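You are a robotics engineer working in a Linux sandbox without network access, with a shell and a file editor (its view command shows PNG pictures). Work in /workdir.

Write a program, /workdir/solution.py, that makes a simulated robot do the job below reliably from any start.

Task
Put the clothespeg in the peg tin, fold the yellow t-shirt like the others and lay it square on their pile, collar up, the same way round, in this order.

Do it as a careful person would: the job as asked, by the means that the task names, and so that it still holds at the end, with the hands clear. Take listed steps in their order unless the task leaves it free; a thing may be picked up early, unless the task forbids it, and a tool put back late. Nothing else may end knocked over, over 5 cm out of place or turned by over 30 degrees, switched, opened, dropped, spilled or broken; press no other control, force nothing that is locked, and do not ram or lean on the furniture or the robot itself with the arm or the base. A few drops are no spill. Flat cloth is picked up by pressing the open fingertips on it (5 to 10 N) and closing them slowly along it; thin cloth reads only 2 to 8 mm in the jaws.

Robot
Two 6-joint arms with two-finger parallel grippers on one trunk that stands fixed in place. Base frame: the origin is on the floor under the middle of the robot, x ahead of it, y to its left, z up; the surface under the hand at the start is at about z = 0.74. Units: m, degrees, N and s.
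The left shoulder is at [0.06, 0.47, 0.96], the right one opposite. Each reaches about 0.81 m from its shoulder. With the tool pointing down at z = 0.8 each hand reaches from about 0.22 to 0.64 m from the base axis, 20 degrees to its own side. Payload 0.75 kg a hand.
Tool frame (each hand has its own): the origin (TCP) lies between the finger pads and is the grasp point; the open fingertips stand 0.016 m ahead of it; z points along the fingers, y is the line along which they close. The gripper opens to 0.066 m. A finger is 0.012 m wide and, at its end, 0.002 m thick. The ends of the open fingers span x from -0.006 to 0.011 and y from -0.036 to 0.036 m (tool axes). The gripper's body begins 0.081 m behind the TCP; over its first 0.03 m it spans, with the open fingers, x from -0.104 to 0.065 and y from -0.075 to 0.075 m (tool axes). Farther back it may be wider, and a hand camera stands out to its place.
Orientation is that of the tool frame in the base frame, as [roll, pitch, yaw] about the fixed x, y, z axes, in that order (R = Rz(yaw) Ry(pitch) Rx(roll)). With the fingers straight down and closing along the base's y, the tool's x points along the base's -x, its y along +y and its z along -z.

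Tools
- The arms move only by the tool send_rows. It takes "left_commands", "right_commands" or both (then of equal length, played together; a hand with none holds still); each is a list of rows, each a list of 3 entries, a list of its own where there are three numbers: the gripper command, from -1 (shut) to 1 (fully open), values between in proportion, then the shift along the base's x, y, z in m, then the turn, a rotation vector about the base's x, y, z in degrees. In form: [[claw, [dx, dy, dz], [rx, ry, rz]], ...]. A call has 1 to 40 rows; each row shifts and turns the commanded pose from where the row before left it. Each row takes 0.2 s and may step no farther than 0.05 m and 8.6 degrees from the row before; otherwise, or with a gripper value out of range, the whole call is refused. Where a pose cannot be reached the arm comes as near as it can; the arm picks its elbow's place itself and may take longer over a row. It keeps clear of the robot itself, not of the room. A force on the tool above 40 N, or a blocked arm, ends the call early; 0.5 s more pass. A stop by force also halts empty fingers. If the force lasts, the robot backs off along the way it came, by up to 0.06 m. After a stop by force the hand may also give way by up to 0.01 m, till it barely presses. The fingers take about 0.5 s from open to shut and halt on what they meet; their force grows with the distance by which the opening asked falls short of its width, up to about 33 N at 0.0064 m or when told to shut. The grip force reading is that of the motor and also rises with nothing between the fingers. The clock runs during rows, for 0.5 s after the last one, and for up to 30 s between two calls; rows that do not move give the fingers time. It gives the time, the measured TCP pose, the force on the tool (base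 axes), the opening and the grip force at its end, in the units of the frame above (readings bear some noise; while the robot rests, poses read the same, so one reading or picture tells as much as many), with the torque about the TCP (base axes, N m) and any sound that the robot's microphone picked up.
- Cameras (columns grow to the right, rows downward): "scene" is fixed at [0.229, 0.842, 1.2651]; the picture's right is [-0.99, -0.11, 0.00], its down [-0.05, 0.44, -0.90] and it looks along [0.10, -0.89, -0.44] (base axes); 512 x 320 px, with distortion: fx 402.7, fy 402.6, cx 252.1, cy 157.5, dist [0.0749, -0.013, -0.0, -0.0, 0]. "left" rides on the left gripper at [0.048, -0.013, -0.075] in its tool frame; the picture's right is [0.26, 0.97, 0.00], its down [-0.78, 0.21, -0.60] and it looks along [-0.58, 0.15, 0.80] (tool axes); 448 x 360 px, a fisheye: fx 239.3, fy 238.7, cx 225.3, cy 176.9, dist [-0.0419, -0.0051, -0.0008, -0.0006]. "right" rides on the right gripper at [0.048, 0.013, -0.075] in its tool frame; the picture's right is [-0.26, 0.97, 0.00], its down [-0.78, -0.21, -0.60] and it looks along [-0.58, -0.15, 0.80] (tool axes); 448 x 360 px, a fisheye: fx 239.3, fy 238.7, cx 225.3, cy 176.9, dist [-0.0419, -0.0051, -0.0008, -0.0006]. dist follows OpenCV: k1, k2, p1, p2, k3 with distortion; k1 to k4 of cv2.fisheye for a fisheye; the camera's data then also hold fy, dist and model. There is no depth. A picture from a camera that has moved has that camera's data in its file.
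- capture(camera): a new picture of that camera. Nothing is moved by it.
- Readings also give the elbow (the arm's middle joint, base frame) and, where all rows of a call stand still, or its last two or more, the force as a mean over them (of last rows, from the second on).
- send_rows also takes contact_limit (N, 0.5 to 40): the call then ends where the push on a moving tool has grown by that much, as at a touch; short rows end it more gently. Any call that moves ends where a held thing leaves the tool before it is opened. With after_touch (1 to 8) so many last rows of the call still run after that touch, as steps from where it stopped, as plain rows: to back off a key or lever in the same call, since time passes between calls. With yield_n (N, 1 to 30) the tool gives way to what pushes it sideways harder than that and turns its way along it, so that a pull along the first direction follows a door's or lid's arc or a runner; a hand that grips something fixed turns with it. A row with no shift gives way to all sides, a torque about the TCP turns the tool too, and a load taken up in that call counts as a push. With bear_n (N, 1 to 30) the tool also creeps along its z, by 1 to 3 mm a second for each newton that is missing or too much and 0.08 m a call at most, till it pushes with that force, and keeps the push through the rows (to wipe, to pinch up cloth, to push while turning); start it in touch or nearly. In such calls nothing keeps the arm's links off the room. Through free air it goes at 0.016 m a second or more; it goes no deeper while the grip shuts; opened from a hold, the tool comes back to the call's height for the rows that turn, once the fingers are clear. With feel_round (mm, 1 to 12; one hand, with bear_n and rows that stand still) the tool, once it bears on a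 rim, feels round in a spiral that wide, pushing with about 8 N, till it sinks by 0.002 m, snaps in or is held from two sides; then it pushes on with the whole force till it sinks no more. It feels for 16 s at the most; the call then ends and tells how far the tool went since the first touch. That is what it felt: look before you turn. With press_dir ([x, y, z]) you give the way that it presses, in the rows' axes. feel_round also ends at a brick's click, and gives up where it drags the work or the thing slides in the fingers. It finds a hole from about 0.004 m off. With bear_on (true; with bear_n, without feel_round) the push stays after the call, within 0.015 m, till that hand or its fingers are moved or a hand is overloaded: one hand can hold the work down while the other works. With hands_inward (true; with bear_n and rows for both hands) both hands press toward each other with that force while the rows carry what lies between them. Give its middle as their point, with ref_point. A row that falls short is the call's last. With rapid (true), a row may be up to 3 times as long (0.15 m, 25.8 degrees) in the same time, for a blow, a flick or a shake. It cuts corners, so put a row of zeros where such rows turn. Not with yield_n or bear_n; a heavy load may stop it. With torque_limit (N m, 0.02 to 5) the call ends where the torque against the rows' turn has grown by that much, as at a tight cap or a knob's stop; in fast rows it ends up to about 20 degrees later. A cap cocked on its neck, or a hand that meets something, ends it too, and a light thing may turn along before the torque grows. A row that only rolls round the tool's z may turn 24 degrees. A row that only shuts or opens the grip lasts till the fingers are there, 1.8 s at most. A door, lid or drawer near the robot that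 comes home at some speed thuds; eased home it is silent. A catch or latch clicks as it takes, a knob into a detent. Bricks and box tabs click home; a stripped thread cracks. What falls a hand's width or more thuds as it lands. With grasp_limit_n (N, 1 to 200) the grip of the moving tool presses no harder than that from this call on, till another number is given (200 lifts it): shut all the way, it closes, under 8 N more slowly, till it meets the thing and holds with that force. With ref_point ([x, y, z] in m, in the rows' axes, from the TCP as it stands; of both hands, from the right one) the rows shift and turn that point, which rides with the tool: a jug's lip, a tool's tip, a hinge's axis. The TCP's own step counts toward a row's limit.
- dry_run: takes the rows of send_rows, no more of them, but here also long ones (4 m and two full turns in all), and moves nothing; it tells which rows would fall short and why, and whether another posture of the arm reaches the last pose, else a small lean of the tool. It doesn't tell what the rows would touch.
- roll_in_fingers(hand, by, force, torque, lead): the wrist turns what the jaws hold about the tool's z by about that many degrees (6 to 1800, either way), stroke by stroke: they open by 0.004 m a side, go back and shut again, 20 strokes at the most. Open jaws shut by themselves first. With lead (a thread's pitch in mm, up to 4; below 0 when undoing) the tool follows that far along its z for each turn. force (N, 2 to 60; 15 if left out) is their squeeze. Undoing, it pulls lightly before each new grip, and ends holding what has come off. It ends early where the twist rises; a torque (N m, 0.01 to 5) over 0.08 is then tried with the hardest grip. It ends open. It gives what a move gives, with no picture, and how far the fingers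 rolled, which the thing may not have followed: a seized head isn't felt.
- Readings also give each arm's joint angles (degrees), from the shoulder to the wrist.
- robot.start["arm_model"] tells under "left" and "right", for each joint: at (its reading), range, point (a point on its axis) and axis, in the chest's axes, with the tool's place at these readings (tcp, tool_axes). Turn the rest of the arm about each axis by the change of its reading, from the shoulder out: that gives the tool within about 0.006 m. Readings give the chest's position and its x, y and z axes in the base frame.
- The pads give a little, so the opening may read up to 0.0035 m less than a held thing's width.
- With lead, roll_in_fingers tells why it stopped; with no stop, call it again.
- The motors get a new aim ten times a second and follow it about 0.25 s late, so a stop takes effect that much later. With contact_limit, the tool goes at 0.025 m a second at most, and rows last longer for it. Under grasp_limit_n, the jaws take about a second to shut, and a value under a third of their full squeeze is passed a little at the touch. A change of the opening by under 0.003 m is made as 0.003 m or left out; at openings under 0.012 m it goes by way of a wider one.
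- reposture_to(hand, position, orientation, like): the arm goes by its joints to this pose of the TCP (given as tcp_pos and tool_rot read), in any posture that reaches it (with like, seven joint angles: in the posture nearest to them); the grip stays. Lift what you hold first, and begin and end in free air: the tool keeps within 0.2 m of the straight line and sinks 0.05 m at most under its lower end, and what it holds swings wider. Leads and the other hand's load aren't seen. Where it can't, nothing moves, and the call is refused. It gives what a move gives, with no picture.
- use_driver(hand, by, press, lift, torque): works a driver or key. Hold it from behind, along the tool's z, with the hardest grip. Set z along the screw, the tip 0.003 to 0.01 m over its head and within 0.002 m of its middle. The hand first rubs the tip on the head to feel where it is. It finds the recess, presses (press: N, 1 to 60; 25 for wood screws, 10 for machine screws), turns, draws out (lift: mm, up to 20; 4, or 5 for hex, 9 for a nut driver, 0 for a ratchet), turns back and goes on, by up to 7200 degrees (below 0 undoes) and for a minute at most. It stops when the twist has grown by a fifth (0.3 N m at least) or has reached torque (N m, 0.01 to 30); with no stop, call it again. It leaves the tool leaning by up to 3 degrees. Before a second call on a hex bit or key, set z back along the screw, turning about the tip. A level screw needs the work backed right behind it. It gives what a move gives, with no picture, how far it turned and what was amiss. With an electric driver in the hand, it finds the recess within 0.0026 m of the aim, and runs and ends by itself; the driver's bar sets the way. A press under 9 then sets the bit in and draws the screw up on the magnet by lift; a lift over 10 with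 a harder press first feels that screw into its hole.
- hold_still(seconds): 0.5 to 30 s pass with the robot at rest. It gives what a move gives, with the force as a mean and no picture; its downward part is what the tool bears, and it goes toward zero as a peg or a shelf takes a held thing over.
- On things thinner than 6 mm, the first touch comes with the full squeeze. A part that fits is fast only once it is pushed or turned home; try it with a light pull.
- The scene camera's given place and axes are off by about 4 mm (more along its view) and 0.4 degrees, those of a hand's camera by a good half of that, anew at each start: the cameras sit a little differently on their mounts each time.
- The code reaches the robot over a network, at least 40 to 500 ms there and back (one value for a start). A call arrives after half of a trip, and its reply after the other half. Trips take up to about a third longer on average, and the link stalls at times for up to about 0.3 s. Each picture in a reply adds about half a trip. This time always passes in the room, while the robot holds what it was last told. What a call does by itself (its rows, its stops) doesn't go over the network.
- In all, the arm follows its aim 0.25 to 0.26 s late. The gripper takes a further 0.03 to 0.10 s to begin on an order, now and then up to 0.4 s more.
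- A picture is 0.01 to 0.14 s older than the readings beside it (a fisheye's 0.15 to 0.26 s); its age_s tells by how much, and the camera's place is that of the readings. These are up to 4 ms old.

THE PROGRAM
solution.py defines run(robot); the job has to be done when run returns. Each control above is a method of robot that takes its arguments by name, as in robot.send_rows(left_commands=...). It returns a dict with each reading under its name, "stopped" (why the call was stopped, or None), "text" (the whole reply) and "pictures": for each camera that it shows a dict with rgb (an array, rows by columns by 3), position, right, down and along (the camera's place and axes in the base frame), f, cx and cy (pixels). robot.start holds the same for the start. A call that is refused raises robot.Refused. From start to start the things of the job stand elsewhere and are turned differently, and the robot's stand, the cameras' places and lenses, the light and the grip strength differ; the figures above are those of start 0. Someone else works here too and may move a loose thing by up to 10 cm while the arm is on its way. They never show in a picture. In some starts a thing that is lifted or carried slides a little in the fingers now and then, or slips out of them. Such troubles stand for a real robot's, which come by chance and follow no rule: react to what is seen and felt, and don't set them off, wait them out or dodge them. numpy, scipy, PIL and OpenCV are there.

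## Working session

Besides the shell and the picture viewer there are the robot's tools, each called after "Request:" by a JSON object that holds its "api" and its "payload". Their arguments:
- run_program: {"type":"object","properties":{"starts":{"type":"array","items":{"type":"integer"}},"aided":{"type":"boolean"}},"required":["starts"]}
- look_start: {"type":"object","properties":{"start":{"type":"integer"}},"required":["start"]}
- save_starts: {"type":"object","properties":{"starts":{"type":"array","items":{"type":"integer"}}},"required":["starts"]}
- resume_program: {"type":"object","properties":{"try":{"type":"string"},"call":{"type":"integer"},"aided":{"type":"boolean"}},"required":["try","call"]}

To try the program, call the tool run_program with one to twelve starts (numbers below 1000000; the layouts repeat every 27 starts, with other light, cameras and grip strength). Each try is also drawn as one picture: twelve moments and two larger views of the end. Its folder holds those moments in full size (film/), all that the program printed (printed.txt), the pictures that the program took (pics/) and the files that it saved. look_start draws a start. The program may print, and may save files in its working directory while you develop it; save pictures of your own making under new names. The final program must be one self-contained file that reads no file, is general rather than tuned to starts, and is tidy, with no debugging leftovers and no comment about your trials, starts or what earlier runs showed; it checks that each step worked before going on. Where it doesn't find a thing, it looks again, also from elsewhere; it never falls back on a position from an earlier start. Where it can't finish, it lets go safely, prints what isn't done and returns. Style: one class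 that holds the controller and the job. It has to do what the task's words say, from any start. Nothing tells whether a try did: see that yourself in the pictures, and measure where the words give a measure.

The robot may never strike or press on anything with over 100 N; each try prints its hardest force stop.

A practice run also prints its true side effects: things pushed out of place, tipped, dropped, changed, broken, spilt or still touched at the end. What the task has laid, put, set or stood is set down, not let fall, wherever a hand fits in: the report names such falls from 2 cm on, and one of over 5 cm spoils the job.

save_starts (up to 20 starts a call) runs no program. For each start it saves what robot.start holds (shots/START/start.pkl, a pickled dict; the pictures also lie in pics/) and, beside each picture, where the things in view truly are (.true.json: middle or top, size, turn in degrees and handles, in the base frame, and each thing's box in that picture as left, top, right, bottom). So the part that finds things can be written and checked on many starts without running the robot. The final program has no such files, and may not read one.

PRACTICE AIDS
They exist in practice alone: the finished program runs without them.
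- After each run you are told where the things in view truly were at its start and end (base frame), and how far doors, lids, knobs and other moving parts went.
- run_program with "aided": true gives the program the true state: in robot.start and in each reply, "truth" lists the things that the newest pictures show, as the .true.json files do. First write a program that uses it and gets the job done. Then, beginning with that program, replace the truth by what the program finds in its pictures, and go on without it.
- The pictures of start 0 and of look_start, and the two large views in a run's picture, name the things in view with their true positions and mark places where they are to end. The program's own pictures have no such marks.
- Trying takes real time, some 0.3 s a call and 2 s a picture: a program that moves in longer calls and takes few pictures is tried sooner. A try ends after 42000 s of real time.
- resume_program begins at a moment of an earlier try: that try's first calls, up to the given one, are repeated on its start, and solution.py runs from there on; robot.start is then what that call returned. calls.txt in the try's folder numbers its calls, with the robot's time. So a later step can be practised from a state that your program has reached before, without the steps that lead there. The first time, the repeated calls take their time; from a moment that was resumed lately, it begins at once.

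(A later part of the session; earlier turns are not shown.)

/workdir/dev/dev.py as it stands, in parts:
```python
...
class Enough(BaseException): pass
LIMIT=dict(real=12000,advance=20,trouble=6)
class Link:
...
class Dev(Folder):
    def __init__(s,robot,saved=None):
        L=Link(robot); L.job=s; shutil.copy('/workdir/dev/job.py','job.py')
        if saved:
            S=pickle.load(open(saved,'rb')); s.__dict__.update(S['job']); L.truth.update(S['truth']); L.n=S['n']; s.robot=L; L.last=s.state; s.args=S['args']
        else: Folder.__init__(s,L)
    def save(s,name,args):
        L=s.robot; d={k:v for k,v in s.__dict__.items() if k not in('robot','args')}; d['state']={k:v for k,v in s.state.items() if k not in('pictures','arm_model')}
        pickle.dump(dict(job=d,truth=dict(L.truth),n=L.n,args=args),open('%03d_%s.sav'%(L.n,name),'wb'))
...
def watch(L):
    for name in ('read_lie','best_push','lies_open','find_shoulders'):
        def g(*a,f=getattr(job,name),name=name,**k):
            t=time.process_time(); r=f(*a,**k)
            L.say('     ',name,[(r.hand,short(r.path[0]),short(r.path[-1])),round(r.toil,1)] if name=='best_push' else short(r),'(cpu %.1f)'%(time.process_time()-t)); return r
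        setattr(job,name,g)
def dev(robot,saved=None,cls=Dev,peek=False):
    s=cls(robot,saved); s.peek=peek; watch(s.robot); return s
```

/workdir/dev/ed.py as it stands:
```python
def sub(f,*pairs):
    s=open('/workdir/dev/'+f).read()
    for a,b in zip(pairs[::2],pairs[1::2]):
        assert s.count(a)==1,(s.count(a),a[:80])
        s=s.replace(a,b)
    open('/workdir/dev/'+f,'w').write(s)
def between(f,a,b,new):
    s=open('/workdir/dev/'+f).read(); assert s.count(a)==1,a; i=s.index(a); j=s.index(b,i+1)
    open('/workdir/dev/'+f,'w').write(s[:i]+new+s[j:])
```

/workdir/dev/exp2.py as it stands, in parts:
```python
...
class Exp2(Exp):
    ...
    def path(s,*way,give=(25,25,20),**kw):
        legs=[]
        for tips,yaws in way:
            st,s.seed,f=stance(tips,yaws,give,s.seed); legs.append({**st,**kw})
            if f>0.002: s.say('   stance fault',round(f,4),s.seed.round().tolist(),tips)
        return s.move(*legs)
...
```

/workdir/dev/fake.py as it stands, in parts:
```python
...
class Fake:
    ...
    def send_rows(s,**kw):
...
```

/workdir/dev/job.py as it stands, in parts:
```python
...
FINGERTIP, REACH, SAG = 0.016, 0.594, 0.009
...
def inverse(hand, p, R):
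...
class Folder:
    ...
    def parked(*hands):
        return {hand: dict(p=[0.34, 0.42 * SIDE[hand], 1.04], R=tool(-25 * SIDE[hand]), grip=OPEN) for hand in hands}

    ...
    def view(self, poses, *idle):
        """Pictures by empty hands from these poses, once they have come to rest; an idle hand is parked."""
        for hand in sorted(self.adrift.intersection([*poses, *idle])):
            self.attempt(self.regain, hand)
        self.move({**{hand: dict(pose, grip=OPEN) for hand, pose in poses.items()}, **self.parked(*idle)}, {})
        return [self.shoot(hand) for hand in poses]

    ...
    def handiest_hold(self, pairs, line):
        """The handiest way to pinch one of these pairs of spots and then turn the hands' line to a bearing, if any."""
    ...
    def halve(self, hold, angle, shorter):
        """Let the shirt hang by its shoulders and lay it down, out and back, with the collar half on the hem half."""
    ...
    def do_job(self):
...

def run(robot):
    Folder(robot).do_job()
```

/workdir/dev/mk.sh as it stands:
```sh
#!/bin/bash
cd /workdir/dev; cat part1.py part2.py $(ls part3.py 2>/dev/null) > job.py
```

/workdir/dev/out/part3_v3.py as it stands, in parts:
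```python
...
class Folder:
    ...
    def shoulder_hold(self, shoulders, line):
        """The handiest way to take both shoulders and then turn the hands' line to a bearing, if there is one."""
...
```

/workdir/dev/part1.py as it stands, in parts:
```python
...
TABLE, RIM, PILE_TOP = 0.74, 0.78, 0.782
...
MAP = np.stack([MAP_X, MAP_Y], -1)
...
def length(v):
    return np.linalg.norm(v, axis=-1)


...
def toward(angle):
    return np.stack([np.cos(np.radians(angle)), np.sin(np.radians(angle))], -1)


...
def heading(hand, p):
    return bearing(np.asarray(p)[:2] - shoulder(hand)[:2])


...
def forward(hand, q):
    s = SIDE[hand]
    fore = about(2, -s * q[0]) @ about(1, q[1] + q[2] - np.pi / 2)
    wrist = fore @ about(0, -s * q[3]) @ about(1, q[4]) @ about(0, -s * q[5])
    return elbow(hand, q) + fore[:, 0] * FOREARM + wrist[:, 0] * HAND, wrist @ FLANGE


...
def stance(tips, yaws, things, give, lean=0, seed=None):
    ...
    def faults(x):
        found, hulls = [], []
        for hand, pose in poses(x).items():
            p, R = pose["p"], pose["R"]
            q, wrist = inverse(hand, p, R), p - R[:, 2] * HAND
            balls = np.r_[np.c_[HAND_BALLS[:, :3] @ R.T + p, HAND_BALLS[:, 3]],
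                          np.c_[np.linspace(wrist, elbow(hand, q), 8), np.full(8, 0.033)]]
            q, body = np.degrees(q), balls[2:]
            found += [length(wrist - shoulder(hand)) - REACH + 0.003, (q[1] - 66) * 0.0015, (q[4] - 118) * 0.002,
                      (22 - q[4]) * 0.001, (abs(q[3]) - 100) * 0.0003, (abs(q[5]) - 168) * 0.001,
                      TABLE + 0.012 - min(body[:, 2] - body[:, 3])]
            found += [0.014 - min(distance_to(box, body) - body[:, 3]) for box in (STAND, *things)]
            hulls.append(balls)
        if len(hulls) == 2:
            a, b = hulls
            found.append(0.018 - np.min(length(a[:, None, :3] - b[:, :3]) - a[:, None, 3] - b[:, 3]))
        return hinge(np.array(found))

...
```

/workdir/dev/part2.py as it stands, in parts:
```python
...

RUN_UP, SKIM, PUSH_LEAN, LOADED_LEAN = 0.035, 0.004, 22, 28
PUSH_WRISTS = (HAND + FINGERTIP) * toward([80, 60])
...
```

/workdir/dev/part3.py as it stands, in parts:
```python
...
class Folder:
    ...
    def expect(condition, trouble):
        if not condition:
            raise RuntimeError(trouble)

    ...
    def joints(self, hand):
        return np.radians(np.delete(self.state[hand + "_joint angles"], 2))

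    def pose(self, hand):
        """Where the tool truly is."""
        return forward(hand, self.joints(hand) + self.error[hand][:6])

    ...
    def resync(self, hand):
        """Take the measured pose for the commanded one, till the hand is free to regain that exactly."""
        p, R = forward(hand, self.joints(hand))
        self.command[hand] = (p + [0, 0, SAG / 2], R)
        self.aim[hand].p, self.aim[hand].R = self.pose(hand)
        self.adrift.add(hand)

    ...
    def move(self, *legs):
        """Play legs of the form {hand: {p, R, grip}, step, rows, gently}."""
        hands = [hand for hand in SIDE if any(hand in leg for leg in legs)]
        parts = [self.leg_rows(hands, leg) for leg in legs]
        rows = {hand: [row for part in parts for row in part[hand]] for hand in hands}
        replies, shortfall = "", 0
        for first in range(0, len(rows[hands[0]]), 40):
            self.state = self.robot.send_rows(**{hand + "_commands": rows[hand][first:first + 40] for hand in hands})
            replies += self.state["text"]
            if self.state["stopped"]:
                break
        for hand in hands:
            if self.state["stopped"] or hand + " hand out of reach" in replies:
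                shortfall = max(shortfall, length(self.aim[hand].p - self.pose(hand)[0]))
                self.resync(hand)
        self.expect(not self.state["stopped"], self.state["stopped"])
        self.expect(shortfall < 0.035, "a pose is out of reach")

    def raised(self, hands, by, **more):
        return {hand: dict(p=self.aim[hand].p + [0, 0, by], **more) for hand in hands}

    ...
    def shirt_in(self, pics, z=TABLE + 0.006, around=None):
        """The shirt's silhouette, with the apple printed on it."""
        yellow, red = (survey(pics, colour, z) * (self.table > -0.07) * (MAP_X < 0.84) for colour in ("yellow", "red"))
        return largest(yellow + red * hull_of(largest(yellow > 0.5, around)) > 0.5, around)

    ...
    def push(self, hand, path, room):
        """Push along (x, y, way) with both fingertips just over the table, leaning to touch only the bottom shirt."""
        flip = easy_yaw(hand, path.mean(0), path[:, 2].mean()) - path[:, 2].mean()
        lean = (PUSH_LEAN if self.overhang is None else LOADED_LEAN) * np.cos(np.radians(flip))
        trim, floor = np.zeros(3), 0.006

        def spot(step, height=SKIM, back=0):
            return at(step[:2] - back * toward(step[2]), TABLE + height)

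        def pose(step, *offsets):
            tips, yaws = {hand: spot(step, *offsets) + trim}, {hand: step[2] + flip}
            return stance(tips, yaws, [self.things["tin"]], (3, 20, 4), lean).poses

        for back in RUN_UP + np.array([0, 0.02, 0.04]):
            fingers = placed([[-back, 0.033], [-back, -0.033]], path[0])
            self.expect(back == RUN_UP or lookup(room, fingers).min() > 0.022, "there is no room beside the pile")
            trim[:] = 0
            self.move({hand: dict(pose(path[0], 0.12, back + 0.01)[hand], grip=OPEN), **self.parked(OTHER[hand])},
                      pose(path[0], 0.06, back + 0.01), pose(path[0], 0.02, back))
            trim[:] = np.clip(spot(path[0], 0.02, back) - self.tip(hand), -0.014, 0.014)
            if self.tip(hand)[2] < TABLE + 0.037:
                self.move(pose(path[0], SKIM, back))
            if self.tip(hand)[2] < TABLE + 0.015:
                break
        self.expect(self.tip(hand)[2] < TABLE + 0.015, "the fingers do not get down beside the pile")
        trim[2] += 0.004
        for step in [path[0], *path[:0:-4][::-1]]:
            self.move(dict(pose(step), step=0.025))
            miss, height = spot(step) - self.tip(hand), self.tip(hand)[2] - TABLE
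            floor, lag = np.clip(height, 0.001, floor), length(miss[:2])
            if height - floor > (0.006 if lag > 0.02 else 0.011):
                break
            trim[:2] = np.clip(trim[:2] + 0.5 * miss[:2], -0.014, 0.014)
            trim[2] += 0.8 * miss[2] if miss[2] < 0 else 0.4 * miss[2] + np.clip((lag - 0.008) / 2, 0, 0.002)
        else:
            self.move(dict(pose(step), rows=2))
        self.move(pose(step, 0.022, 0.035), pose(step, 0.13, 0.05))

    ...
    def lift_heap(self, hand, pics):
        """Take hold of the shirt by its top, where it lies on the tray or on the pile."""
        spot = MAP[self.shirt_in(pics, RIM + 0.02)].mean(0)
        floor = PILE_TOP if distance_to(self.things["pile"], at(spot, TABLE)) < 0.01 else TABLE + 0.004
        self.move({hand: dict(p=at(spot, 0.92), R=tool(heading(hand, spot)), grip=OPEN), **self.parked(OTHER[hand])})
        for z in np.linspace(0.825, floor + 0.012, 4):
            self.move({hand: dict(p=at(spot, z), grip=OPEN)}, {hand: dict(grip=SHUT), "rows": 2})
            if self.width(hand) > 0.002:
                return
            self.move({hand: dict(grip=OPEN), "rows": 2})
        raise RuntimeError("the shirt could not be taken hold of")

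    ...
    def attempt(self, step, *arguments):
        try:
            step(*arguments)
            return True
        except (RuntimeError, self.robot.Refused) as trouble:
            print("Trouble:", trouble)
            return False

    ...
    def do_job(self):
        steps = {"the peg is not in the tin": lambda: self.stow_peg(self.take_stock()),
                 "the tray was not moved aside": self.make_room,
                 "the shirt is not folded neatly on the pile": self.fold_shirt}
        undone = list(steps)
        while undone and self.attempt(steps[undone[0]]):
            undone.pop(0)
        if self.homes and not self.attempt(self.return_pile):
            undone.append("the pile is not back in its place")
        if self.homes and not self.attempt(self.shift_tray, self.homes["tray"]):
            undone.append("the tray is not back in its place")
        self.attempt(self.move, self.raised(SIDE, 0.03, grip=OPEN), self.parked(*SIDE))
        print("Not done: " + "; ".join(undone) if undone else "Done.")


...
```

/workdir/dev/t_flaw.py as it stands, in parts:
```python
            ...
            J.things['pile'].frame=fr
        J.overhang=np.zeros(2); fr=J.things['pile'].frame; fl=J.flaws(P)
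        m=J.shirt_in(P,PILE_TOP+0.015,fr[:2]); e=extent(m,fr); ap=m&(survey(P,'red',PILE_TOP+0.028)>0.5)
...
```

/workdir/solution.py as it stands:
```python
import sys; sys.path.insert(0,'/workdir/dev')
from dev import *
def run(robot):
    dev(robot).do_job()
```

```bash
cd /workdir/dev; cp part3.py part3_v2.py; cat > /tmp/e.py <<'E'
import sys; sys.path.insert(0,'/workdir/dev')
from ed import *
between('part3.py','        replies, shortfall = "", 0\n','    def raised(','''        for first in range(0, len(rows[hands[0]]), 40):
            self.state = self.robot.send_rows(**{hand + "_commands": rows[hand][first:first + 40] for hand in hands})
            cut_short = self.state["stopped"] or "out of reach" in self.state["text"]
            if cut_short:
                break
        shortfall = max(length(self.command[hand][0] - forward(hand, self.joints(hand))[0]) for hand in hands)
        if cut_short or shortfall > 0.07:
            for hand in hands:
                self.resync(hand)
            self.expect(not self.state["stopped"], self.state["stopped"])
            self.expect(shortfall < 0.035, "a pose is out of reach")

''')
sub('part1.py','found.append(0.018 - np.min','found.append(0.025 - np.min')
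sub('part2.py','RUN_UP, SKIM, PUSH_LEAN, LOADED_LEAN = 0.035, 0.004, 22, 28','RUN_UP, PUSH_LEAN, LOADED_LEAN = 0.035, 22, 28')
sub('part3.py','''        trim, floor = np.zeros(3), 0.006

        def spot(step, height=SKIM, back=0):''','''        skim = 0.0015 + (0.011 if lean > 0 else -0.006) * np.sin(np.radians(lean))
        trim, floor = np.zeros(3), skim

        def spot(step, height=skim, back=0):''',
'self.move(pose(path[0], SKIM, back))','self.move(pose(path[0], skim, back))',
'''        trim[2] += 0.004
''','''        # Joint friction holds a hand up as it sinks or moves outward, and down as it moves inward.
        trim[2] = 0.8 * trim[2] + 0.003 * (1 - toward(path[0, 2]) @ toward(heading(hand, path[0])))
''',
'np.clip((lag - 0.008) / 2, 0, 0.002)','np.clip((lag - 0.009) / 3, 0, 0.004)',
'''        spot = MAP[self.shirt_in(pics, RIM + 0.02)].mean(0)
''','''        top = self.shirt_in(pics, RIM + 0.02)
        self.expect(top.any(), "the shirt is not in sight")
        spot = MAP[top].mean(0)
''',
'if self.homes and not self.attempt(self.return_pile):','if self.homes and undone and not self.attempt(self.return_pile):')
E
python3 /tmp/e.py; ./mk.sh; python3 -c "import job"; cat fake.py | head -60; cat t_push.py | head -40
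```

```text
"""A kinematic stand-in: follows rows exactly; checks row limits and notes joint extremes."""
import sys,pickle,json; sys.path.insert(0,'/workdir/dev')
from job import *
class Refused(Exception): pass
class Fake:
    Refused=Refused
    def __init__(s,k=0):
        s.start=pickle.load(open(f'/workdir/shots/{k}/start.pkl','rb')); s.state=dict(s.start)
        s.q={h:np.radians(np.delete(s.start[h+'_joint angles'],2)) for h in SIDE}; s.pose={h:forward(h,s.q[h]) for h in SIDE}; s.rows=0; s.notes=[]; s.things=[]
    def balls(s,h):
        p,R=s.pose[h]; return np.r_[np.c_[HAND_BALLS[:,:3]@R.T+p,HAND_BALLS[:,3]],np.c_[np.linspace(p-R[:,2]*HAND,elbow(h,s.q[h]),8),np.full(8,0.033)]]
    def send_rows(s,**kw):
        n=len(next(iter(kw.values()))); assert n<=40; s.rows+=n+2.5
        for i in range(n):
            for h in SIDE:
                if h+'_commands' not in kw: continue
                g,d,r=kw[h+'_commands'][i]; assert length(np.array(d))<=0.05 and length(np.array(r))<=8.6 and abs(g)<=1,(g,d,r)
                p,R=s.pose[h]; s.pose[h]=p,R=p+d,Rotation.from_rotvec(r,degrees=True).as_matrix()@R
                q=inverse(h,p,R); jump=np.degrees(abs(q-s.q[h])).max(); s.q[h]=q; q=np.degrees(q)
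                if strain(h,p,R)>0.004: s.notes.append('%s strain %.3f'%(h,strain(h,p,R)))
                if jump>35: s.notes.append('%s jump %.0f'%(h,jump))
                if q[4]<12: s.notes.append('%s q5 %.0f'%(h,q[4]))
                if abs(q[5])>175: s.notes.append('%s q6 %.0f'%(h,q[5]))
                if abs(q[3])>120: s.notes.append('%s q4 %.0f'%(h,q[3]))
                s.state[h+'_joint angles']=np.insert(q,2,0).tolist(); s.state[h+'_gripper_width']=max(0.004,(g+1)*0.033)
            a,b=s.balls('left'),s.balls('right'); gap=np.min(length(a[:,None,:3]-b[:,:3])-a[:,None,3]-b[:,3])
            if gap<0.005: s.notes.append('gap %.3f'%gap)
            for h,B in zip(SIDE,(a,b)):
                for box in (STAND,*s.things):
                    d=min(distance_to(box,B[2:])-B[2:,3])
                    if d<0.003: s.notes.append('%s box%.2f %.3f'%(h,box.top,d))
                if min(B[2:,2]-B[2:,3])<TABLE+0.003: s.notes.append('%s table'%h)
        s.state.update(stopped=None,text=''); return dict(s.state)
    def capture(s,camera): return dict(pictures={camera:s.start['pictures'][camera]})
from fake import *
import glob,time,collections
def layout(k):
    T={}
    for f in glob.glob(f'/workdir/shots/{k}/pics/*.true.json'):
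        for t in json.load(open(f))['things']: T[t['name']]=t
    return T
L={3:((.466,-.482,3),(.711,-.341,-73),.324),26:((.377,-.443,5),(.607,-.356,-82),.224)}
def lay(k):
    if k in L: return L[k]
    T=layout(k); g,t=T['folded green t-shirt'],T.get('wash tin',T.get('peg tin'))
    return (*g['centre'][:2],g['yaw']+90),(*t.get('top',t.get('centre'))[:2],t['yaw']),{8:.372,12:.212,2:.24,5:.22,7:.26,6:.264}.get(k,.275)
def make(k):
    pile,tin,E=lay(k); r=Fake(k); J=Folder(r)
    J.things={'pile':block(pile,FOLDED,PILE_TOP),'tin':block(tin,TIN,RIM+0.005),'tray':block([0.45,0.535,0],TRAY,RIM)}
    J.table=depth_in(painted(np.array([[E,-0.76],[0.95,-0.76],[0.95,0.63],[E,0.63]]))); J.edge=E
    J.homes={'pile':J.things['pile'].frame.copy()}; r.things=[J.things['tin'],J.things['tray']]
    def find(near): J.things['pile'].frame=near; print('.',end='')
    J.find_pile=find
    J.move(J.parked(*SIDE)); r.notes=[]
    return J,r
def halved_at(E,ang):
    fold=0.2; o=np.array([max(0.45,E+0.15),MIDDLE-0.012])+(0.012-0.088-fold)*toward(ang); fr=np.r_[o,ang]
    sh=painted(placed(SHIRT,fr))&(local(MAP,fr)[...,0]>fold)
    return SimpleNamespace(frame=fr,fold=fold,mask=sh,top='left' if ang>0 else 'right')
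import job
_st=job.stance; faults=[]
def st(*a,**k):
    r=_st(*a,**k); faults.append((r.fault,r.effort)); return r
job.stance=st
def notes(r,what):
    print('   fault/effort',np.max(faults+[(0,0)],0).round(4),end=''); faults.clear()
    print('  ',what,'t=%.0f'%(r.rows*0.2),dict(collections.Counter(' '.join(n.split()[:-1]) for n in r.notes)),sorted(set(r.notes))[:3]); r.notes=[]; r.rows=0
if __name__=='__main__':
  for k in map(int,sys.argv[1:]):
    for ang in (90,-90):
        J,r=make(k); print(k,ang,J.homes['pile'],J.things['tin'].frame,J.edge)
        halved=halved_at(J.edge,ang); J.read_halved=lambda a:halved
        t=time.time(); near=max(0.345,J.edge+0.06); sh=SimpleNamespace(spots=np.array([[near,0.05-0.127],[near,0.05+0.127]]))
        try:
```

```bash
cd /workdir/dev; sed -n 40,80p t_push.py; cat >> fake.py <<'E'
def _rep(s,hand,position,orientation,like):
    p=np.array(position)-[0,0,SAG]; R=Rotation.from_euler('xyz',orientation,degrees=True).as_matrix(); s.pose[hand]=(p,R); s.q[hand]=inverse(hand,p,R)
    s.state[hand+'_joint angles']=np.insert(np.degrees(s.q[hand]),2,0).tolist(); s.state.update(stopped=None,text=''); return dict(s.state)
Fake.reposture_to=_rep
E
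```

```text
        try:
            hold=J.shoulder_hold(sh,0); J.halve(hold,ang); notes(r,'halve'); J.move(J.parked(*SIDE)); r.notes=[]
            J.fetch_pile(halved); notes(r,'fetch %s'%J.things['pile'].frame.round(2)); r.things.append(J.things['pile']); J.drape(J.take_halved(ang),-np.sign(ang)); notes(r,'drape'); r.things.pop(); J.loaded=True; J.move(J.parked('left')); J.return_pile(); notes(r,'back')
        except RuntimeError as e: print('   FAIL',e)
        print('   cpu %.0f'%(time.time()-t),flush=True)
```

```bash
cd /workdir/dev; python3 - <<'E'
s=open('t_push.py').read()
s=s.replace("hold=J.shoulder_hold(sh,0); J.halve(hold,ang);","hold=J.handiest_hold([sh.spots],0); J.halve(hold,ang,0.006);").replace("J.loaded=True;","J.overhang=np.zeros(2);")
open('t_push.py','w').write(s)
E
timeout 550 python3 t_push.py 0 8 2 2>&1 | cut -c1-220
```

```text
Traceback (most recent call last):
  File "/workdir/dev/t_push.py", line 37, in <module>
    J,r=make(k); print(k,ang,J.homes['pile'],J.things['tin'].frame,J.edge)
        ~~~~^^^
  File "/workdir/dev/t_push.py", line 14, in make
    pile,tin,E=lay(k); r=Fake(k); J=Folder(r)
               ~~~^^^
  File "/workdir/dev/t_push.py", line 12, in lay
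    return (*g['centre'][:2],g['yaw']+90),(*t.get('top',t.get('centre'))[:2],t['yaw']),{8:.372,12:.212,2:.24,5:.22,7:.26,6:.264}.get(k,.275)
                                            ^^^^^
AttributeError: 'NoneType' object has no attribute 'get'
```

```bash
cd /workdir/dev; timeout 570 python3 t_push.py 8 26 2>&1 | cut -c1-220
```

```text
8 90 [ 0.512 -0.324 -1.   ] [  0.742  -0.307 -69.   ] 0.372
   fault/effort [1.600e-03 4.469e+00]   halve t=21 {} []
......   fault/effort [1.000e-04 7.746e-01]   fetch [  0.46  -0.17 123.33] t=70 {} []
   fault/effort [1.0000e-04 3.0744e+00]   drape t=16 {} []
.....   fault/effort [1.0000e-04 1.0968e+00]   back t=54 {} []
   cpu 19
8 -90 [ 0.512 -0.324 -1.   ] [  0.742  -0.307 -69.   ] 0.372
   fault/effort [0.0106 5.3339]   halve t=22 {'left q5': 2} ['left q5 11']
.....   fault/effort [1.000e-04 6.246e-01]   fetch [  0.43  -0.19 -69.18] t=51 {} []
   fault/effort [1.0000e-04 2.8674e+00]   drape t=16 {} []
......   fault/effort [1.000e-04 9.784e-01]   back t=62 {} []
   cpu 22
26 90 [ 0.377 -0.443  5.   ] [  0.607  -0.356 -82.   ] 0.224
   fault/effort [1.0000e-04 3.7222e+00]   halve t=20 {} []
.....   fault/effort [0.    0.381]   fetch [  0.4   -0.16 110.42] t=56 {} []
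   fault/effort [1.0000e-04 2.3454e+00]   drape t=19 {} []
.....   fault/effort [1.000e-04 9.262e-01]   back t=58 {} []
   cpu 24
26 -90 [ 0.377 -0.443  5.   ] [  0.607  -0.356 -82.   ] 0.224
   fault/effort [1.0000e-04 3.4641e+00]   halve t=20 {} []
......   fault/effort [0.     0.1373]   fetch [  0.39  -0.21 -66.05] t=65 {} []
   fault/effort [1.0000e-04 2.1688e+00]   drape t=16 {} []
....   fault/effort [1.000e-04 9.335e-01]   back t=46 {} []
   cpu 18
```

```bash
cd /workdir/dev; cat > mklog.py <<'E'
"""job.py plus the logging wrapper, in one file"""
j=open('/workdir/dev/job.py').read(); d=open('/workdir/dev/dev.py').read()
j=j[:j.index('def run(robot):')]
d=d.replace("sys.path.insert(0,'/workdir/dev')\nimport job\nfrom job import *\n","").replace("; shutil.copy('/workdir/dev/job.py','job.py')","")
d=d.replace("f=getattr(job,name)","f=globals()[name]").replace("setattr(job,name,g)","globals()[name]=g").replace("LIMIT=dict(real=12000,advance=20,trouble=6)","LIMIT=dict(real=40000,advance=99,trouble=99)")
open('/workdir/solution.py','w').write(j+d+"\n\ndef run(robot):\n    dev(robot).do_job()\n")
E
python3 mklog.py; cd /tmp; rm -rf tt; mkdir tt; cd tt; python3 - <<'E'
import sys; sys.path.insert(0,'/workdir/dev'); sys.path.insert(0,'/workdir')
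from fake import Fake
import solution
r=Fake(3); r.state['clock']=0
J=solution.dev(r); J.view({'left':J.parked('left')['left']},'right'); J.save('x',()); print(open('log.txt').read()[:900])
E
grep -n "job" /workdir/dev/v3.py | head; cp /workdir/dev/job.py /workdir/dev/out/job_030.py
```

```text
 > regain [left]
#1 regain [0.0 s,1 rows,real 0/0]  | l [0.438,0.283,1.018] e[0,0,-4] lean 1 F[0,0,0] w66.0 
#2 reposture left
 > regain [right]
#3 regain [0.0 s,1 rows,real 0/0]  | r [0.329,-0.127,1.051] e[0,0,-5] lean 1 F[1,0,0] w66.0 
#4 reposture right
#5  [0.0 s,2 rows,real 0/0]  | l [0.34,0.42,1.04] e[0,0,0] lean 0 F[0,0,0] w66.0 | r [0.34,-0.42,1.04] e[0,0,0] lean 0 F[1,0,0] w66.0 

2:from job import *
10:def job_at(run,n=None):
12:    S=pickle.load(open(f[-1],'rb')); J=Folder.__new__(Folder); J.__dict__.update(S['job']); J.args=S['args']; return J
```

Request:
{"api": "run_program", "payload": {"starts": [216,217,220,222,229,230,231,235,236,237,238,239], "aided": false}}

```text
start 216: the program ran to its end; ended at 485 s after 292 calls; force stops 0; side effects: none; picture: runs/030_start216/film.png
truly, at the start (base frame, m): clothespeg middle [0.305, 0.135, 0.748], turned 12.0 degrees; yellow t-shirt middle [0.44, 0.342, 0.777], its own corners (two of the hem, then the upper outer ends) [[0.42, 0.326, 0.745], [0.442, 0.374, 0.746], [0.43, 0.432, 0.745], [0.476, 0.283, 0.745]], the middle of its top edge [0.444, 0.368, 0.813], 18% lying open; washing tray middle [0.439, 0.35, 0.76], turned -106.0 degrees; folded green t-shirt middle [0.425, -0.335, 0.771], turned -91.0 degrees
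truly, at the end (base frame, m): clothespeg middle [0.697, -0.305, 0.752], turned 77.0 degrees; yellow t-shirt middle [0.403, -0.32, 0.795], its own corners (two of the hem, then the upper outer ends) [[0.42, -0.283, 0.795], [0.456, -0.326, 0.792], [0.436, -0.304, 0.783], [0.425, -0.345, 0.792]], the middle of its top edge [0.519, -0.327, 0.783], 28% lying open; folded green t-shirt middle [0.416, -0.325, 0.771], turned -93.0 degrees; washing tray middle [0.434, 0.358, 0.76], turned -106.0 degrees; folded blue t-shirt middle [0.422, -0.328, 0.75], turned -96.0 degrees
Done.

start 217: the program ran to its end; ended at 542 s after 342 calls; force stops 0; side effects: none; picture: runs/030_start217/film.png
truly, at the start (base frame, m): clothespeg middle [0.393, 0.107, 0.748], turned -1.0 degrees; yellow t-shirt middle [0.497, 0.321, 0.777], its own corners (two of the hem, then the upper outer ends) [[0.485, 0.299, 0.745], [0.486, 0.351, 0.746], [0.45, 0.399, 0.745], [0.554, 0.282, 0.745]], the middle of its top edge [0.49, 0.346, 0.813], 18% lying open; folded green t-shirt middle [0.457, -0.416, 0.771], turned -116.0 degrees; washing tray middle [0.492, 0.328, 0.76], turned -82.0 degrees; folded blue t-shirt middle [0.461, -0.422, 0.75], turned -118.0 degrees
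truly, at the end (base frame, m): clothespeg middle [0.732, -0.402, 0.752], turned 83.0 degrees; yellow t-shirt middle [0.429, -0.418, 0.795], its own corners (two of the hem, then the upper outer ends) [[0.496, -0.354, 0.792], [0.475, -0.428, 0.794], [0.48, -0.404, 0.782], [0.458, -0.439, 0.798]], the middle of its top edge [0.536, -0.449, 0.783], 29% lying open; folded green t-shirt middle [0.44, -0.419, 0.771], turned -107.0 degrees; folded blue t-shirt middle [0.446, -0.423, 0.75], turned -109.0 degrees; washing tray middle [0.492, 0.334, 0.76], turned -82.0 degrees
Peg: the grasp missed the peg
Done.

start 220: the program ran to its end; ended at 837 s after 559 calls; force stops 0; side effects: none; picture: runs/030_start220/film.png
truly, at the start (base frame, m): clothespeg middle [0.457, 0.054, 0.748], turned 123.0 degrees; wash tin top [0.647, -0.363, 0.744], turned -107.0 degrees; yellow t-shirt middle [0.482, 0.303, 0.777], its own corners (two of the hem, then the upper outer ends) [[0.468, 0.282, 0.745], [0.471, 0.334, 0.746], [0.439, 0.384, 0.745], [0.536, 0.262, 0.745]], the middle of its top edge [0.476, 0.329, 0.813], 18% lying open; washing tray middle [0.477, 0.311, 0.76], turned -85.0 degrees; folded green t-shirt middle [0.42, -0.416, 0.771], turned -90.0 degrees; folded blue t-shirt middle [0.43, -0.425, 0.75], turned -93.0 degrees
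truly, at the end (base frame, m): clothespeg middle [0.646, -0.361, 0.752], turned -108.0 degrees; wash tin top [0.647, -0.363, 0.744], turned -107.0 degrees; yellow t-shirt middle [0.4, -0.424, 0.796], its own corners (two of the hem, then the upper outer ends) [[0.475, -0.388, 0.791], [0.457, -0.437, 0.793], [0.429, -0.404, 0.782], [0.402, -0.449, 0.791]], the middle of its top edge [0.501, -0.424, 0.785], 27% lying open; folded green t-shirt middle [0.406, -0.427, 0.771], turned -90.0 degrees; folded blue t-shirt middle [0.413, -0.427, 0.75], turned -92.0 degrees; washing tray middle [0.474, 0.314, 0.76], turned -86.0 degrees; peg tin middle [0.647, -0.363, 0.762], turned -107.0 degrees
Shirt: the shirt is not neat: it is not square
Shirt: the shirt could not be taken hold of
Done.

start 222: the program ran to its end; ended at 485 s after 284 calls; force stops 0; side effects: none; picture: runs/030_start222/film.png
truly, at the start (base frame, m): clothespeg middle [0.36, 0.199, 0.748], turned 16.0 degrees; wash tin top [0.694, -0.212, 0.744], turned -66.0 degrees; yellow t-shirt middle [0.47, 0.403, 0.777], its own corners (two of the hem, then the upper outer ends) [[0.45, 0.387, 0.745], [0.47, 0.436, 0.746], [0.454, 0.493, 0.745], [0.509, 0.347, 0.745]], the middle of its top edge [0.472, 0.43, 0.813], 18% lying open; washing tray middle [0.467, 0.412, 0.76], turned -103.0 degrees; folded green t-shirt middle [0.428, -0.255, 0.771], turned -93.0 degrees; folded blue t-shirt middle [0.438, -0.266, 0.75], turned -96.0 degrees
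truly, at the end (base frame, m): clothespeg middle [0.706, -0.208, 0.752], turned -62.0 degrees; wash tin top [0.685, -0.216, 0.744], turned -65.0 degrees; yellow t-shirt middle [0.387, -0.255, 0.795], its own corners (two of the hem, then the upper outer ends) [[0.476, -0.202, 0.783], [0.389, -0.224, 0.793], [0.396, -0.222, 0.782], [0.437, -0.283, 0.794]], the middle of its top edge [0.51, -0.24, 0.783], 28% lying open; washing tray middle [0.467, 0.417, 0.76], turned -103.0 degrees; folded green t-shirt middle [0.408, -0.251, 0.771], turned -77.0 degrees; folded blue t-shirt middle [0.413, -0.245, 0.75], turned -79.0 degrees
Done.

start 229: the program ran to its end; ended at 621 s after 404 calls; force stops 1, the hardest at 42 N; side effects: none; picture: runs/030_start229/film.png
truly, at the start (base frame, m): clothespeg middle [0.33, 0.165, 0.748], turned 141.0 degrees; wash tin top [0.646, -0.266, 0.744], turned -66.0 degrees; yellow t-shirt middle [0.435, 0.387, 0.777], its own corners (two of the hem, then the upper outer ends) [[0.422, 0.364, 0.745], [0.423, 0.417, 0.746], [0.387, 0.464, 0.745], [0.492, 0.348, 0.745]], the middle of its top edge [0.427, 0.412, 0.813], 18% lying open; washing tray middle [0.429, 0.394, 0.76], turned -82.0 degrees
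truly, at the end (base frame, m): clothespeg middle [0.651, -0.264, 0.752], turned 114.0 degrees; yellow t-shirt middle [0.37, -0.392, 0.797], its own corners (two of the hem, then the upper outer ends) [[0.463, -0.319, 0.786], [0.414, -0.341, 0.783], [0.384, -0.373, 0.783], [0.403, -0.432, 0.795]], the middle of its top edge [0.473, -0.394, 0.783], 26% lying open; folded green t-shirt middle [0.377, -0.398, 0.771], turned -87.0 degrees; washing tray middle [0.421, 0.4, 0.76], turned -82.0 degrees
Shirt: stopped in row 4 (right hand): the force on the tool passed its limit at 42 N (the readings are from after the stop); the commanded pose is now the measured one
Done.

start 230: the program ran to its end; ended at 605 s after 378 calls; force stops 0; side effects: none; picture: runs/030_start230/film.png
truly, at the start (base frame, m): clothespeg middle [0.448, 0.078, 0.748], turned 20.0 degrees; wash tin top [0.658, -0.422, 0.744], turned -115.0 degrees; yellow t-shirt middle [0.403, 0.274, 0.777], its own corners (two of the hem, then the upper outer ends) [[0.387, 0.254, 0.745], [0.398, 0.305, 0.746], [0.372, 0.359, 0.745], [0.451, 0.225, 0.745]], the middle of its top edge [0.401, 0.3, 0.813], 18% lying open; washing tray middle [0.399, 0.281, 0.76], turned -93.0 degrees
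truly, at the end (base frame, m): clothespeg middle [0.657, -0.421, 0.752], turned 63.0 degrees; wash tin top [0.658, -0.422, 0.744], turned -115.0 degrees; yellow t-shirt middle [0.415, -0.446, 0.795], its own corners (two of the hem, then the upper outer ends) [[0.504, -0.414, 0.783], [0.486, -0.437, 0.793], [0.441, -0.41, 0.79], [0.442, -0.475, 0.783]], the middle of its top edge [0.534, -0.428, 0.783], 29% lying open; folded green t-shirt middle [0.422, -0.443, 0.771], turned -85.0 degrees; folded blue t-shirt middle [0.432, -0.441, 0.75], turned -86.0 degrees; washing tray middle [0.397, 0.286, 0.76], turned -93.0 degrees; peg tin middle [0.658, -0.422, 0.762], turned -115.0 degrees
Done.

start 231: the program ran to its end; ended at 476 s after 311 calls; force stops 0; side effects: none; picture: runs/030_start231/film.png
truly, at the start (base frame, m): clothespeg middle [0.357, 0.058, 0.748], turned -176.0 degrees; wash tin top [0.686, -0.396, 0.744], turned -102.0 degrees; yellow t-shirt middle [0.484, 0.319, 0.777], its own corners (two of the hem, then the upper outer ends) [[0.474, 0.296, 0.745], [0.47, 0.348, 0.746], [0.431, 0.393, 0.745], [0.544, 0.285, 0.745]], the middle of its top edge [0.475, 0.344, 0.813], 18% lying open; folded green t-shirt middle [0.434, -0.314, 0.771], turned -79.0 degrees; folded blue t-shirt middle [0.447, -0.314, 0.75], turned -81.0 degrees; washing tray middle [0.479, 0.326, 0.76], turned -77.0 degrees
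truly, at the end (base frame, m): clothespeg middle [0.697, -0.393, 0.752], turned -104.0 degrees; yellow t-shirt middle [0.413, -0.328, 0.794], its own corners (two of the hem, then the upper outer ends) [[0.499, -0.286, 0.783], [0.493, -0.338, 0.791], [0.453, -0.293, 0.783], [0.435, -0.367, 0.801]], the middle of its top edge [0.509, -0.304, 0.783], 27% lying open; folded green t-shirt middle [0.422, -0.332, 0.771], turned -78.0 degrees; folded blue t-shirt middle [0.431, -0.327, 0.75], turned -80.0 degrees; washing tray middle [0.475, 0.328, 0.76], turned -78.0 degrees
Peg: the grasp missed the peg
Done.

start 235: the program ran to its end; ended at 470 s after 293 calls; force stops 0; side effects: none; picture: runs/030_start235/film.png
truly, at the start (base frame, m): clothespeg middle [0.391, 0.093, 0.748], turned -67.0 degrees; wash tin top [0.686, -0.432, 0.744], turned -94.0 degrees; yellow t-shirt middle [0.465, 0.314, 0.777], its own corners (two of the hem, then the upper outer ends) [[0.449, 0.293, 0.745], [0.458, 0.345, 0.746], [0.431, 0.398, 0.745], [0.515, 0.267, 0.745]], the middle of its top edge [0.462, 0.34, 0.813], 18% lying open; washing tray middle [0.461, 0.321, 0.76], turned -91.0 degrees; folded green t-shirt middle [0.432, -0.345, 0.771], turned -74.0 degrees; folded blue t-shirt middle [0.445, -0.344, 0.75], turned -77.0 degrees
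truly, at the end (base frame, m): clothespeg middle [0.694, -0.433, 0.752], turned -95.0 degrees; wash tin top [0.685, -0.432, 0.744], turned -95.0 degrees; yellow t-shirt middle [0.44, -0.351, 0.796], its own corners (two of the hem, then the upper outer ends) [[0.508, -0.31, 0.783], [0.501, -0.342, 0.79], [0.466, -0.313, 0.782], [0.487, -0.379, 0.798]], the middle of its top edge [0.55, -0.311, 0.784], 28% lying open; folded green t-shirt middle [0.448, -0.347, 0.771], turned -69.0 degrees; folded blue t-shirt middle [0.455, -0.343, 0.75], turned -71.0 degrees; washing tray middle [0.456, 0.327, 0.76], turned -91.0 degrees
Peg: the grasp missed the peg
Done.

start 236: the program ran to its end; ended at 477 s after 306 calls; force stops 0; side effects: none; picture: runs/030_start236/film.png
truly, at the start (base frame, m): clothespeg middle [0.395, 0.168, 0.748], turned 6.0 degrees; wash tin top [0.7, -0.209, 0.744], turned -56.0 degrees; yellow t-shirt middle [0.483, 0.423, 0.777], its own corners (two of the hem, then the upper outer ends) [[0.463, 0.407, 0.745], [0.483, 0.455, 0.746], [0.469, 0.513, 0.745], [0.521, 0.366, 0.745]], the middle of its top edge [0.486, 0.449, 0.813], 18% lying open; folded green t-shirt middle [0.439, -0.242, 0.771], turned -85.0 degrees; folded blue t-shirt middle [0.453, -0.246, 0.75], turned -88.0 degrees; washing tray middle [0.481, 0.431, 0.76], turned -104.0 degrees; peg tin middle [0.7, -0.209, 0.762], turned -56.0 degrees
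truly, at the end (base frame, m): clothespeg middle [0.704, -0.201, 0.752], turned -47.0 degrees; wash tin top [0.69, -0.212, 0.744], turned -52.0 degrees; yellow t-shirt middle [0.422, -0.224, 0.795], its own corners (two of the hem, then the upper outer ends) [[0.509, -0.185, 0.783], [0.476, -0.201, 0.79], [0.435, -0.199, 0.782], [0.45, -0.243, 0.791]], the middle of its top edge [0.541, -0.214, 0.783], 27% lying open; washing tray middle [0.474, 0.434, 0.76], turned -104.0 degrees; folded green t-shirt middle [0.435, -0.228, 0.771], turned -79.0 degrees; folded blue t-shirt middle [0.442, -0.222, 0.75], turned -82.0 degrees
Done.

start 237: the program ran to its end; ended at 1207 s after 829 calls; force stops 1, the hardest at 44 N; side effects: none; picture: runs/030_start237/film.png
truly, at the start (base frame, m): clothespeg middle [0.498, 0.077, 0.748], turned 50.0 degrees; wash tin top [0.675, -0.385, 0.744], turned -129.0 degrees; yellow t-shirt middle [0.453, 0.358, 0.777], its own corners (two of the hem, then the upper outer ends) [[0.438, 0.338, 0.745], [0.445, 0.389, 0.746], [0.416, 0.441, 0.745], [0.505, 0.313, 0.745]], the middle of its top edge [0.449, 0.384, 0.813], 18% lying open; washing tray middle [0.449, 0.366, 0.76], turned -89.0 degrees; folded green t-shirt middle [0.424, -0.405, 0.771], turned -94.0 degrees; folded blue t-shirt middle [0.434, -0.417, 0.75], turned -96.0 degrees
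truly, at the end (base frame, m): clothespeg middle [0.678, -0.385, 0.752], turned 50.0 degrees; wash tin top [0.674, -0.384, 0.744], turned -129.0 degrees; yellow t-shirt middle [0.402, -0.408, 0.796], its own corners (two of the hem, then the upper outer ends) [[0.528, -0.349, 0.783], [0.467, -0.403, 0.783], [0.391, -0.424, 0.782], [0.427, -0.43, 0.783]], the middle of its top edge [0.518, -0.425, 0.789], 28% lying open; folded green t-shirt middle [0.415, -0.401, 0.771], turned -100.0 degrees; folded blue t-shirt middle [0.42, -0.408, 0.75], turned -101.0 degrees; washing tray middle [0.446, 0.373, 0.76], turned -89.0 degrees; peg tin middle [0.674, -0.384, 0.762], turned -129.0 degrees
Shirt: the shirt is not neat: its size is off, its collar is turned under
Shirt: a pinch came up empty
Shirt: the cloth is out of reach
Trouble: stopped in row 2 (right hand): the force on the tool passed its limit at 44 N (the readings are from after the stop); the commanded pose is now the measured one
Done.

start 238: the program ran to its end; ended at 676 s after 437 calls; force stops 0; side effects: none; picture: runs/030_start238/film.png
truly, at the start (base frame, m): clothespeg middle [0.49, 0.171, 0.748], turned -165.0 degrees; yellow t-shirt middle [0.449, 0.358, 0.777], its own corners (two of the hem, then the upper outer ends) [[0.431, 0.34, 0.745], [0.445, 0.39, 0.746], [0.423, 0.446, 0.745], [0.494, 0.306, 0.745]], the middle of its top edge [0.448, 0.385, 0.813], 18% lying open; washing tray middle [0.446, 0.367, 0.76], turned -97.0 degrees; folded green t-shirt middle [0.412, -0.233, 0.771], turned -88.0 degrees; folded blue t-shirt middle [0.424, -0.239, 0.75], turned -90.0 degrees
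truly, at the end (base frame, m): clothespeg middle [0.616, -0.25, 0.752], turned -163.0 degrees; wash tin top [0.615, -0.248, 0.744], turned -163.0 degrees; yellow t-shirt middle [0.397, -0.256, 0.794], its own corners (two of the hem, then the upper outer ends) [[0.505, -0.194, 0.783], [0.479, -0.302, 0.786], [0.431, -0.244, 0.789], [0.402, -0.288, 0.785]], the middle of its top edge [0.517, -0.226, 0.788], 29% lying open; washing tray middle [0.439, 0.368, 0.76], turned -97.0 degrees; folded green t-shirt middle [0.403, -0.247, 0.771], turned -87.0 degrees; folded blue t-shirt middle [0.411, -0.247, 0.75], turned -88.0 degrees; peg tin middle [0.615, -0.248, 0.762], turned -163.0 degrees
Done.

start 239: the program ran to its end; ended at 458 s after 299 calls; force stops 0; side effects: none; picture: runs/030_start239/film.png
truly, at the start (base frame, m): clothespeg middle [0.397, 0.086, 0.748], turned 37.0 degrees; wash tin top [0.684, -0.388, 0.744], turned -126.0 degrees; yellow t-shirt middle [0.472, 0.311, 0.777], its own corners (two of the hem, then the upper outer ends) [[0.464, 0.287, 0.745], [0.456, 0.339, 0.746], [0.412, 0.379, 0.745], [0.535, 0.283, 0.745]], the middle of its top edge [0.461, 0.335, 0.813], 18% lying open; washing tray middle [0.466, 0.317, 0.76], turned -72.0 degrees; folded green t-shirt middle [0.423, -0.44, 0.771], turned -94.0 degrees; folded blue t-shirt middle [0.433, -0.453, 0.75], turned -97.0 degrees
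truly, at the end (base frame, m): clothespeg middle [0.693, -0.388, 0.752], turned 52.0 degrees; wash tin top [0.683, -0.388, 0.744], turned -126.0 degrees; yellow t-shirt middle [0.412, -0.434, 0.795], its own corners (two of the hem, then the upper outer ends) [[0.47, -0.421, 0.788], [0.479, -0.459, 0.784], [0.429, -0.414, 0.782], [0.458, -0.442, 0.79]], the middle of its top edge [0.505, -0.465, 0.786], 27% lying open; folded green t-shirt middle [0.419, -0.438, 0.771], turned -101.0 degrees; folded blue t-shirt middle [0.425, -0.444, 0.75], turned -104.0 degrees; washing tray middle [0.465, 0.324, 0.76], turned -72.0 degrees
Done.
```

```bash
cd /workdir/dev; R=$(cd ../runs; ls -d 030_*); python3 steps.py $R; python3 final.py $R > /dev/null; ls -la out/m.png
```

```text
== 030_start216
regain regain grasp_peg grasp_peg make_room 
#68 t=107 lift_heap open_out t t spread 
#105 t=169 ov0.94 lay_flat 
#119 t=197 ov0.93 open=T halve0.006 fetch_pile ppptake_halved drape verify ppppppverify 
end #292 t=485
== 030_start217
regain regain grasp_peg [#28 grasp_peg the grasp missed the peg] grasp_peg grasp_peg make_room 
#93 t=137 lift_heap open_out t t spread 
#132 t=196 ov0.94 lay_flat 
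#146 t=221 ov0.86 open=F lay_flat 
#160 t=245 ov0.87 open=F lay_flat 
#174 t=273 ov0.89 open=T halve0.006 fetch_pile pppptake_halved drape verify ppppverify 
end #342 t=542
== 030_start220
regain regain grasp_peg grasp_peg make_room 
#68 t=98 lift_heap open_out t t spread 
#107 t=155 ov0.92 lay_flat 
#121 t=180 ov0.90 open=T halve0.006 fetch_pile pppptake_halved drape verify [#218 verify the shirt is not neat: it is not square] 
#220 t=331 lift_heap [#240 lift_heap the shirt could not be taken hold of] 
#241 t=358 lift_heap lay_aside 
#256 t=385 pppppov0.30 take_end open_out t t spread 
#358 t=534 ov0.89 lay_flat 
#372 t=557 ov0.92 open=T halve0.006 fetch_pile pppptake_halved drape verify ppppppverify 
end #559 t=836
== 030_start222
regain regain grasp_peg grasp_peg make_room 
#68 t=108 lift_heap open_out t t spread 
#106 t=177 ov0.86 lay_flat 
#120 t=205 ov0.88 open=T halve0.006 fetch_pile pppptake_halved drape verify ppppverify 
end #284 t=485
== 030_start229
regain regain grasp_peg grasp_peg make_room 
#68 t=98 lift_heap open_out t t spread 
#106 t=160 ov0.90 noSh [#115 pinch stopped in row 4 (right hand): the force o] 
#116 t=174 regain regain ov0.91 noSh take_end open_out t spread 
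#145 t=218 ov0.90 lay_flat 
#159 t=243 ov0.81 open=T noHold noHold take_end open_out t spread 
#185 t=284 ov0.87 noSh spread 
#203 t=310 ov0.95 lay_flat 
#217 t=337 ov0.94 open=T halve0.006 fetch_pile pppptake_halved drape verify ppppppverify 
end #404 t=621
== 030_start230
regain regain grasp_peg grasp_peg make_room 
#68 t=104 lift_heap open_out t t spread 
#106 t=164 ov0.71 take_end open_out t spread 
#133 t=208 ov0.90 noSh spread 
#146 t=229 ov0.87 noSh take_end open_out t spread 
#171 t=270 ov0.92 lay_flat 
#185 t=297 ov0.93 open=T halve0.014 fetch_pile pppppptake_halved drape verify pppppverify 
end #378 t=605
== 030_start231
regain regain grasp_peg [#28 grasp_peg the grasp missed the peg] grasp_peg grasp_peg make_room 
#93 t=133 lift_heap open_out t t spread 
#132 t=192 ov0.94 lay_flat 
#146 t=218 ov0.89 open=F lay_flat 
#160 t=241 ov0.91 open=T halve0.006 fetch_pile ppptake_halved drape verify ppppverify 
end #311 t=476
== 030_start235
regain regain grasp_peg [#28 grasp_peg the grasp missed the peg] grasp_peg make_room 
#75 t=115 lift_heap open_out t t spread 
#113 t=174 ov0.94 lay_flat 
#127 t=201 ov0.89 open=F lay_flat 
#141 t=226 ov0.92 open=T halve0.006 fetch_pile ppptake_halved drape verify ppppverify 
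end #293 t=470
== 030_start236
regain regain grasp_peg grasp_peg make_room 
#68 t=98 lift_heap open_out t t spread 
#106 t=157 ov0.93 lay_flat 
#120 t=187 ov0.84 open=F lay_flat 
#134 t=211 ov0.86 open=F lay_flat 
#148 t=235 ov0.93 open=T halve0.006 fetch_pile ppptake_halved drape verify pppppverify 
end #306 t=477
== 030_start237
regain regain grasp_peg grasp_peg make_room 
#68 t=98 lift_heap open_out t t spread 
#106 t=155 ov0.82 noSh noHold take_end open_out t spread 
#133 t=197 ov0.92 lay_flat 
#147 t=222 ov0.93 open=F lay_flat 
#161 t=246 ov0.93 open=T halve0.014 fetch_pile ppppppppppptake_halved drape verify [#333 verify the shirt is not neat: its size is off, it] 
#335 t=502 lift_heap lay_aside 
#350 t=531 ppppov0.32 take_end [#418 pinch a pinch came up empty] 
#419 t=623 ov0.35 take_end open_out t [#435 pinch the cloth is out of reach] lay_aside 
#440 t=656 ov0.28 take_end open_out t t spread 
#475 t=712 ov0.95 noSh spread 
#492 t=736 ov0.93 lay_flat 
#506 t=760 ov0.93 open=T halve0.014 fetch_pile ppppp[#576 push stopped in row 2 (right hand): the force o] regain ppppppppppppptake_halved drape verify ppppverify 
end #829 t=1207
== 030_start238
regain regain grasp_peg grasp_peg make_room 
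#68 t=101 lift_heap open_out t t spread 
#107 t=168 ov0.49 take_end open_out t spread 
#132 t=209 ov0.90 noSh spread 
#150 t=236 ov0.71 take_end open_out t spread 
#176 t=281 ov0.92 lay_flat 
#190 t=308 ov0.93 open=T halve0.014 fetch_pile ppppppptake_halved drape verify pppppppppverify 
end #437 t=676
== 030_start239
regain regain grasp_peg grasp_peg make_room 
#68 t=104 lift_heap open_out t t spread 
#107 t=165 ov0.92 lay_flat 
#121 t=190 ov0.91 open=T halve0.006 fetch_pile pppptake_halved drape verify pppppverify 
end #299 t=458
-rw-r--r-- 1 agent agent 3332861 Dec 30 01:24 out/m.png
```

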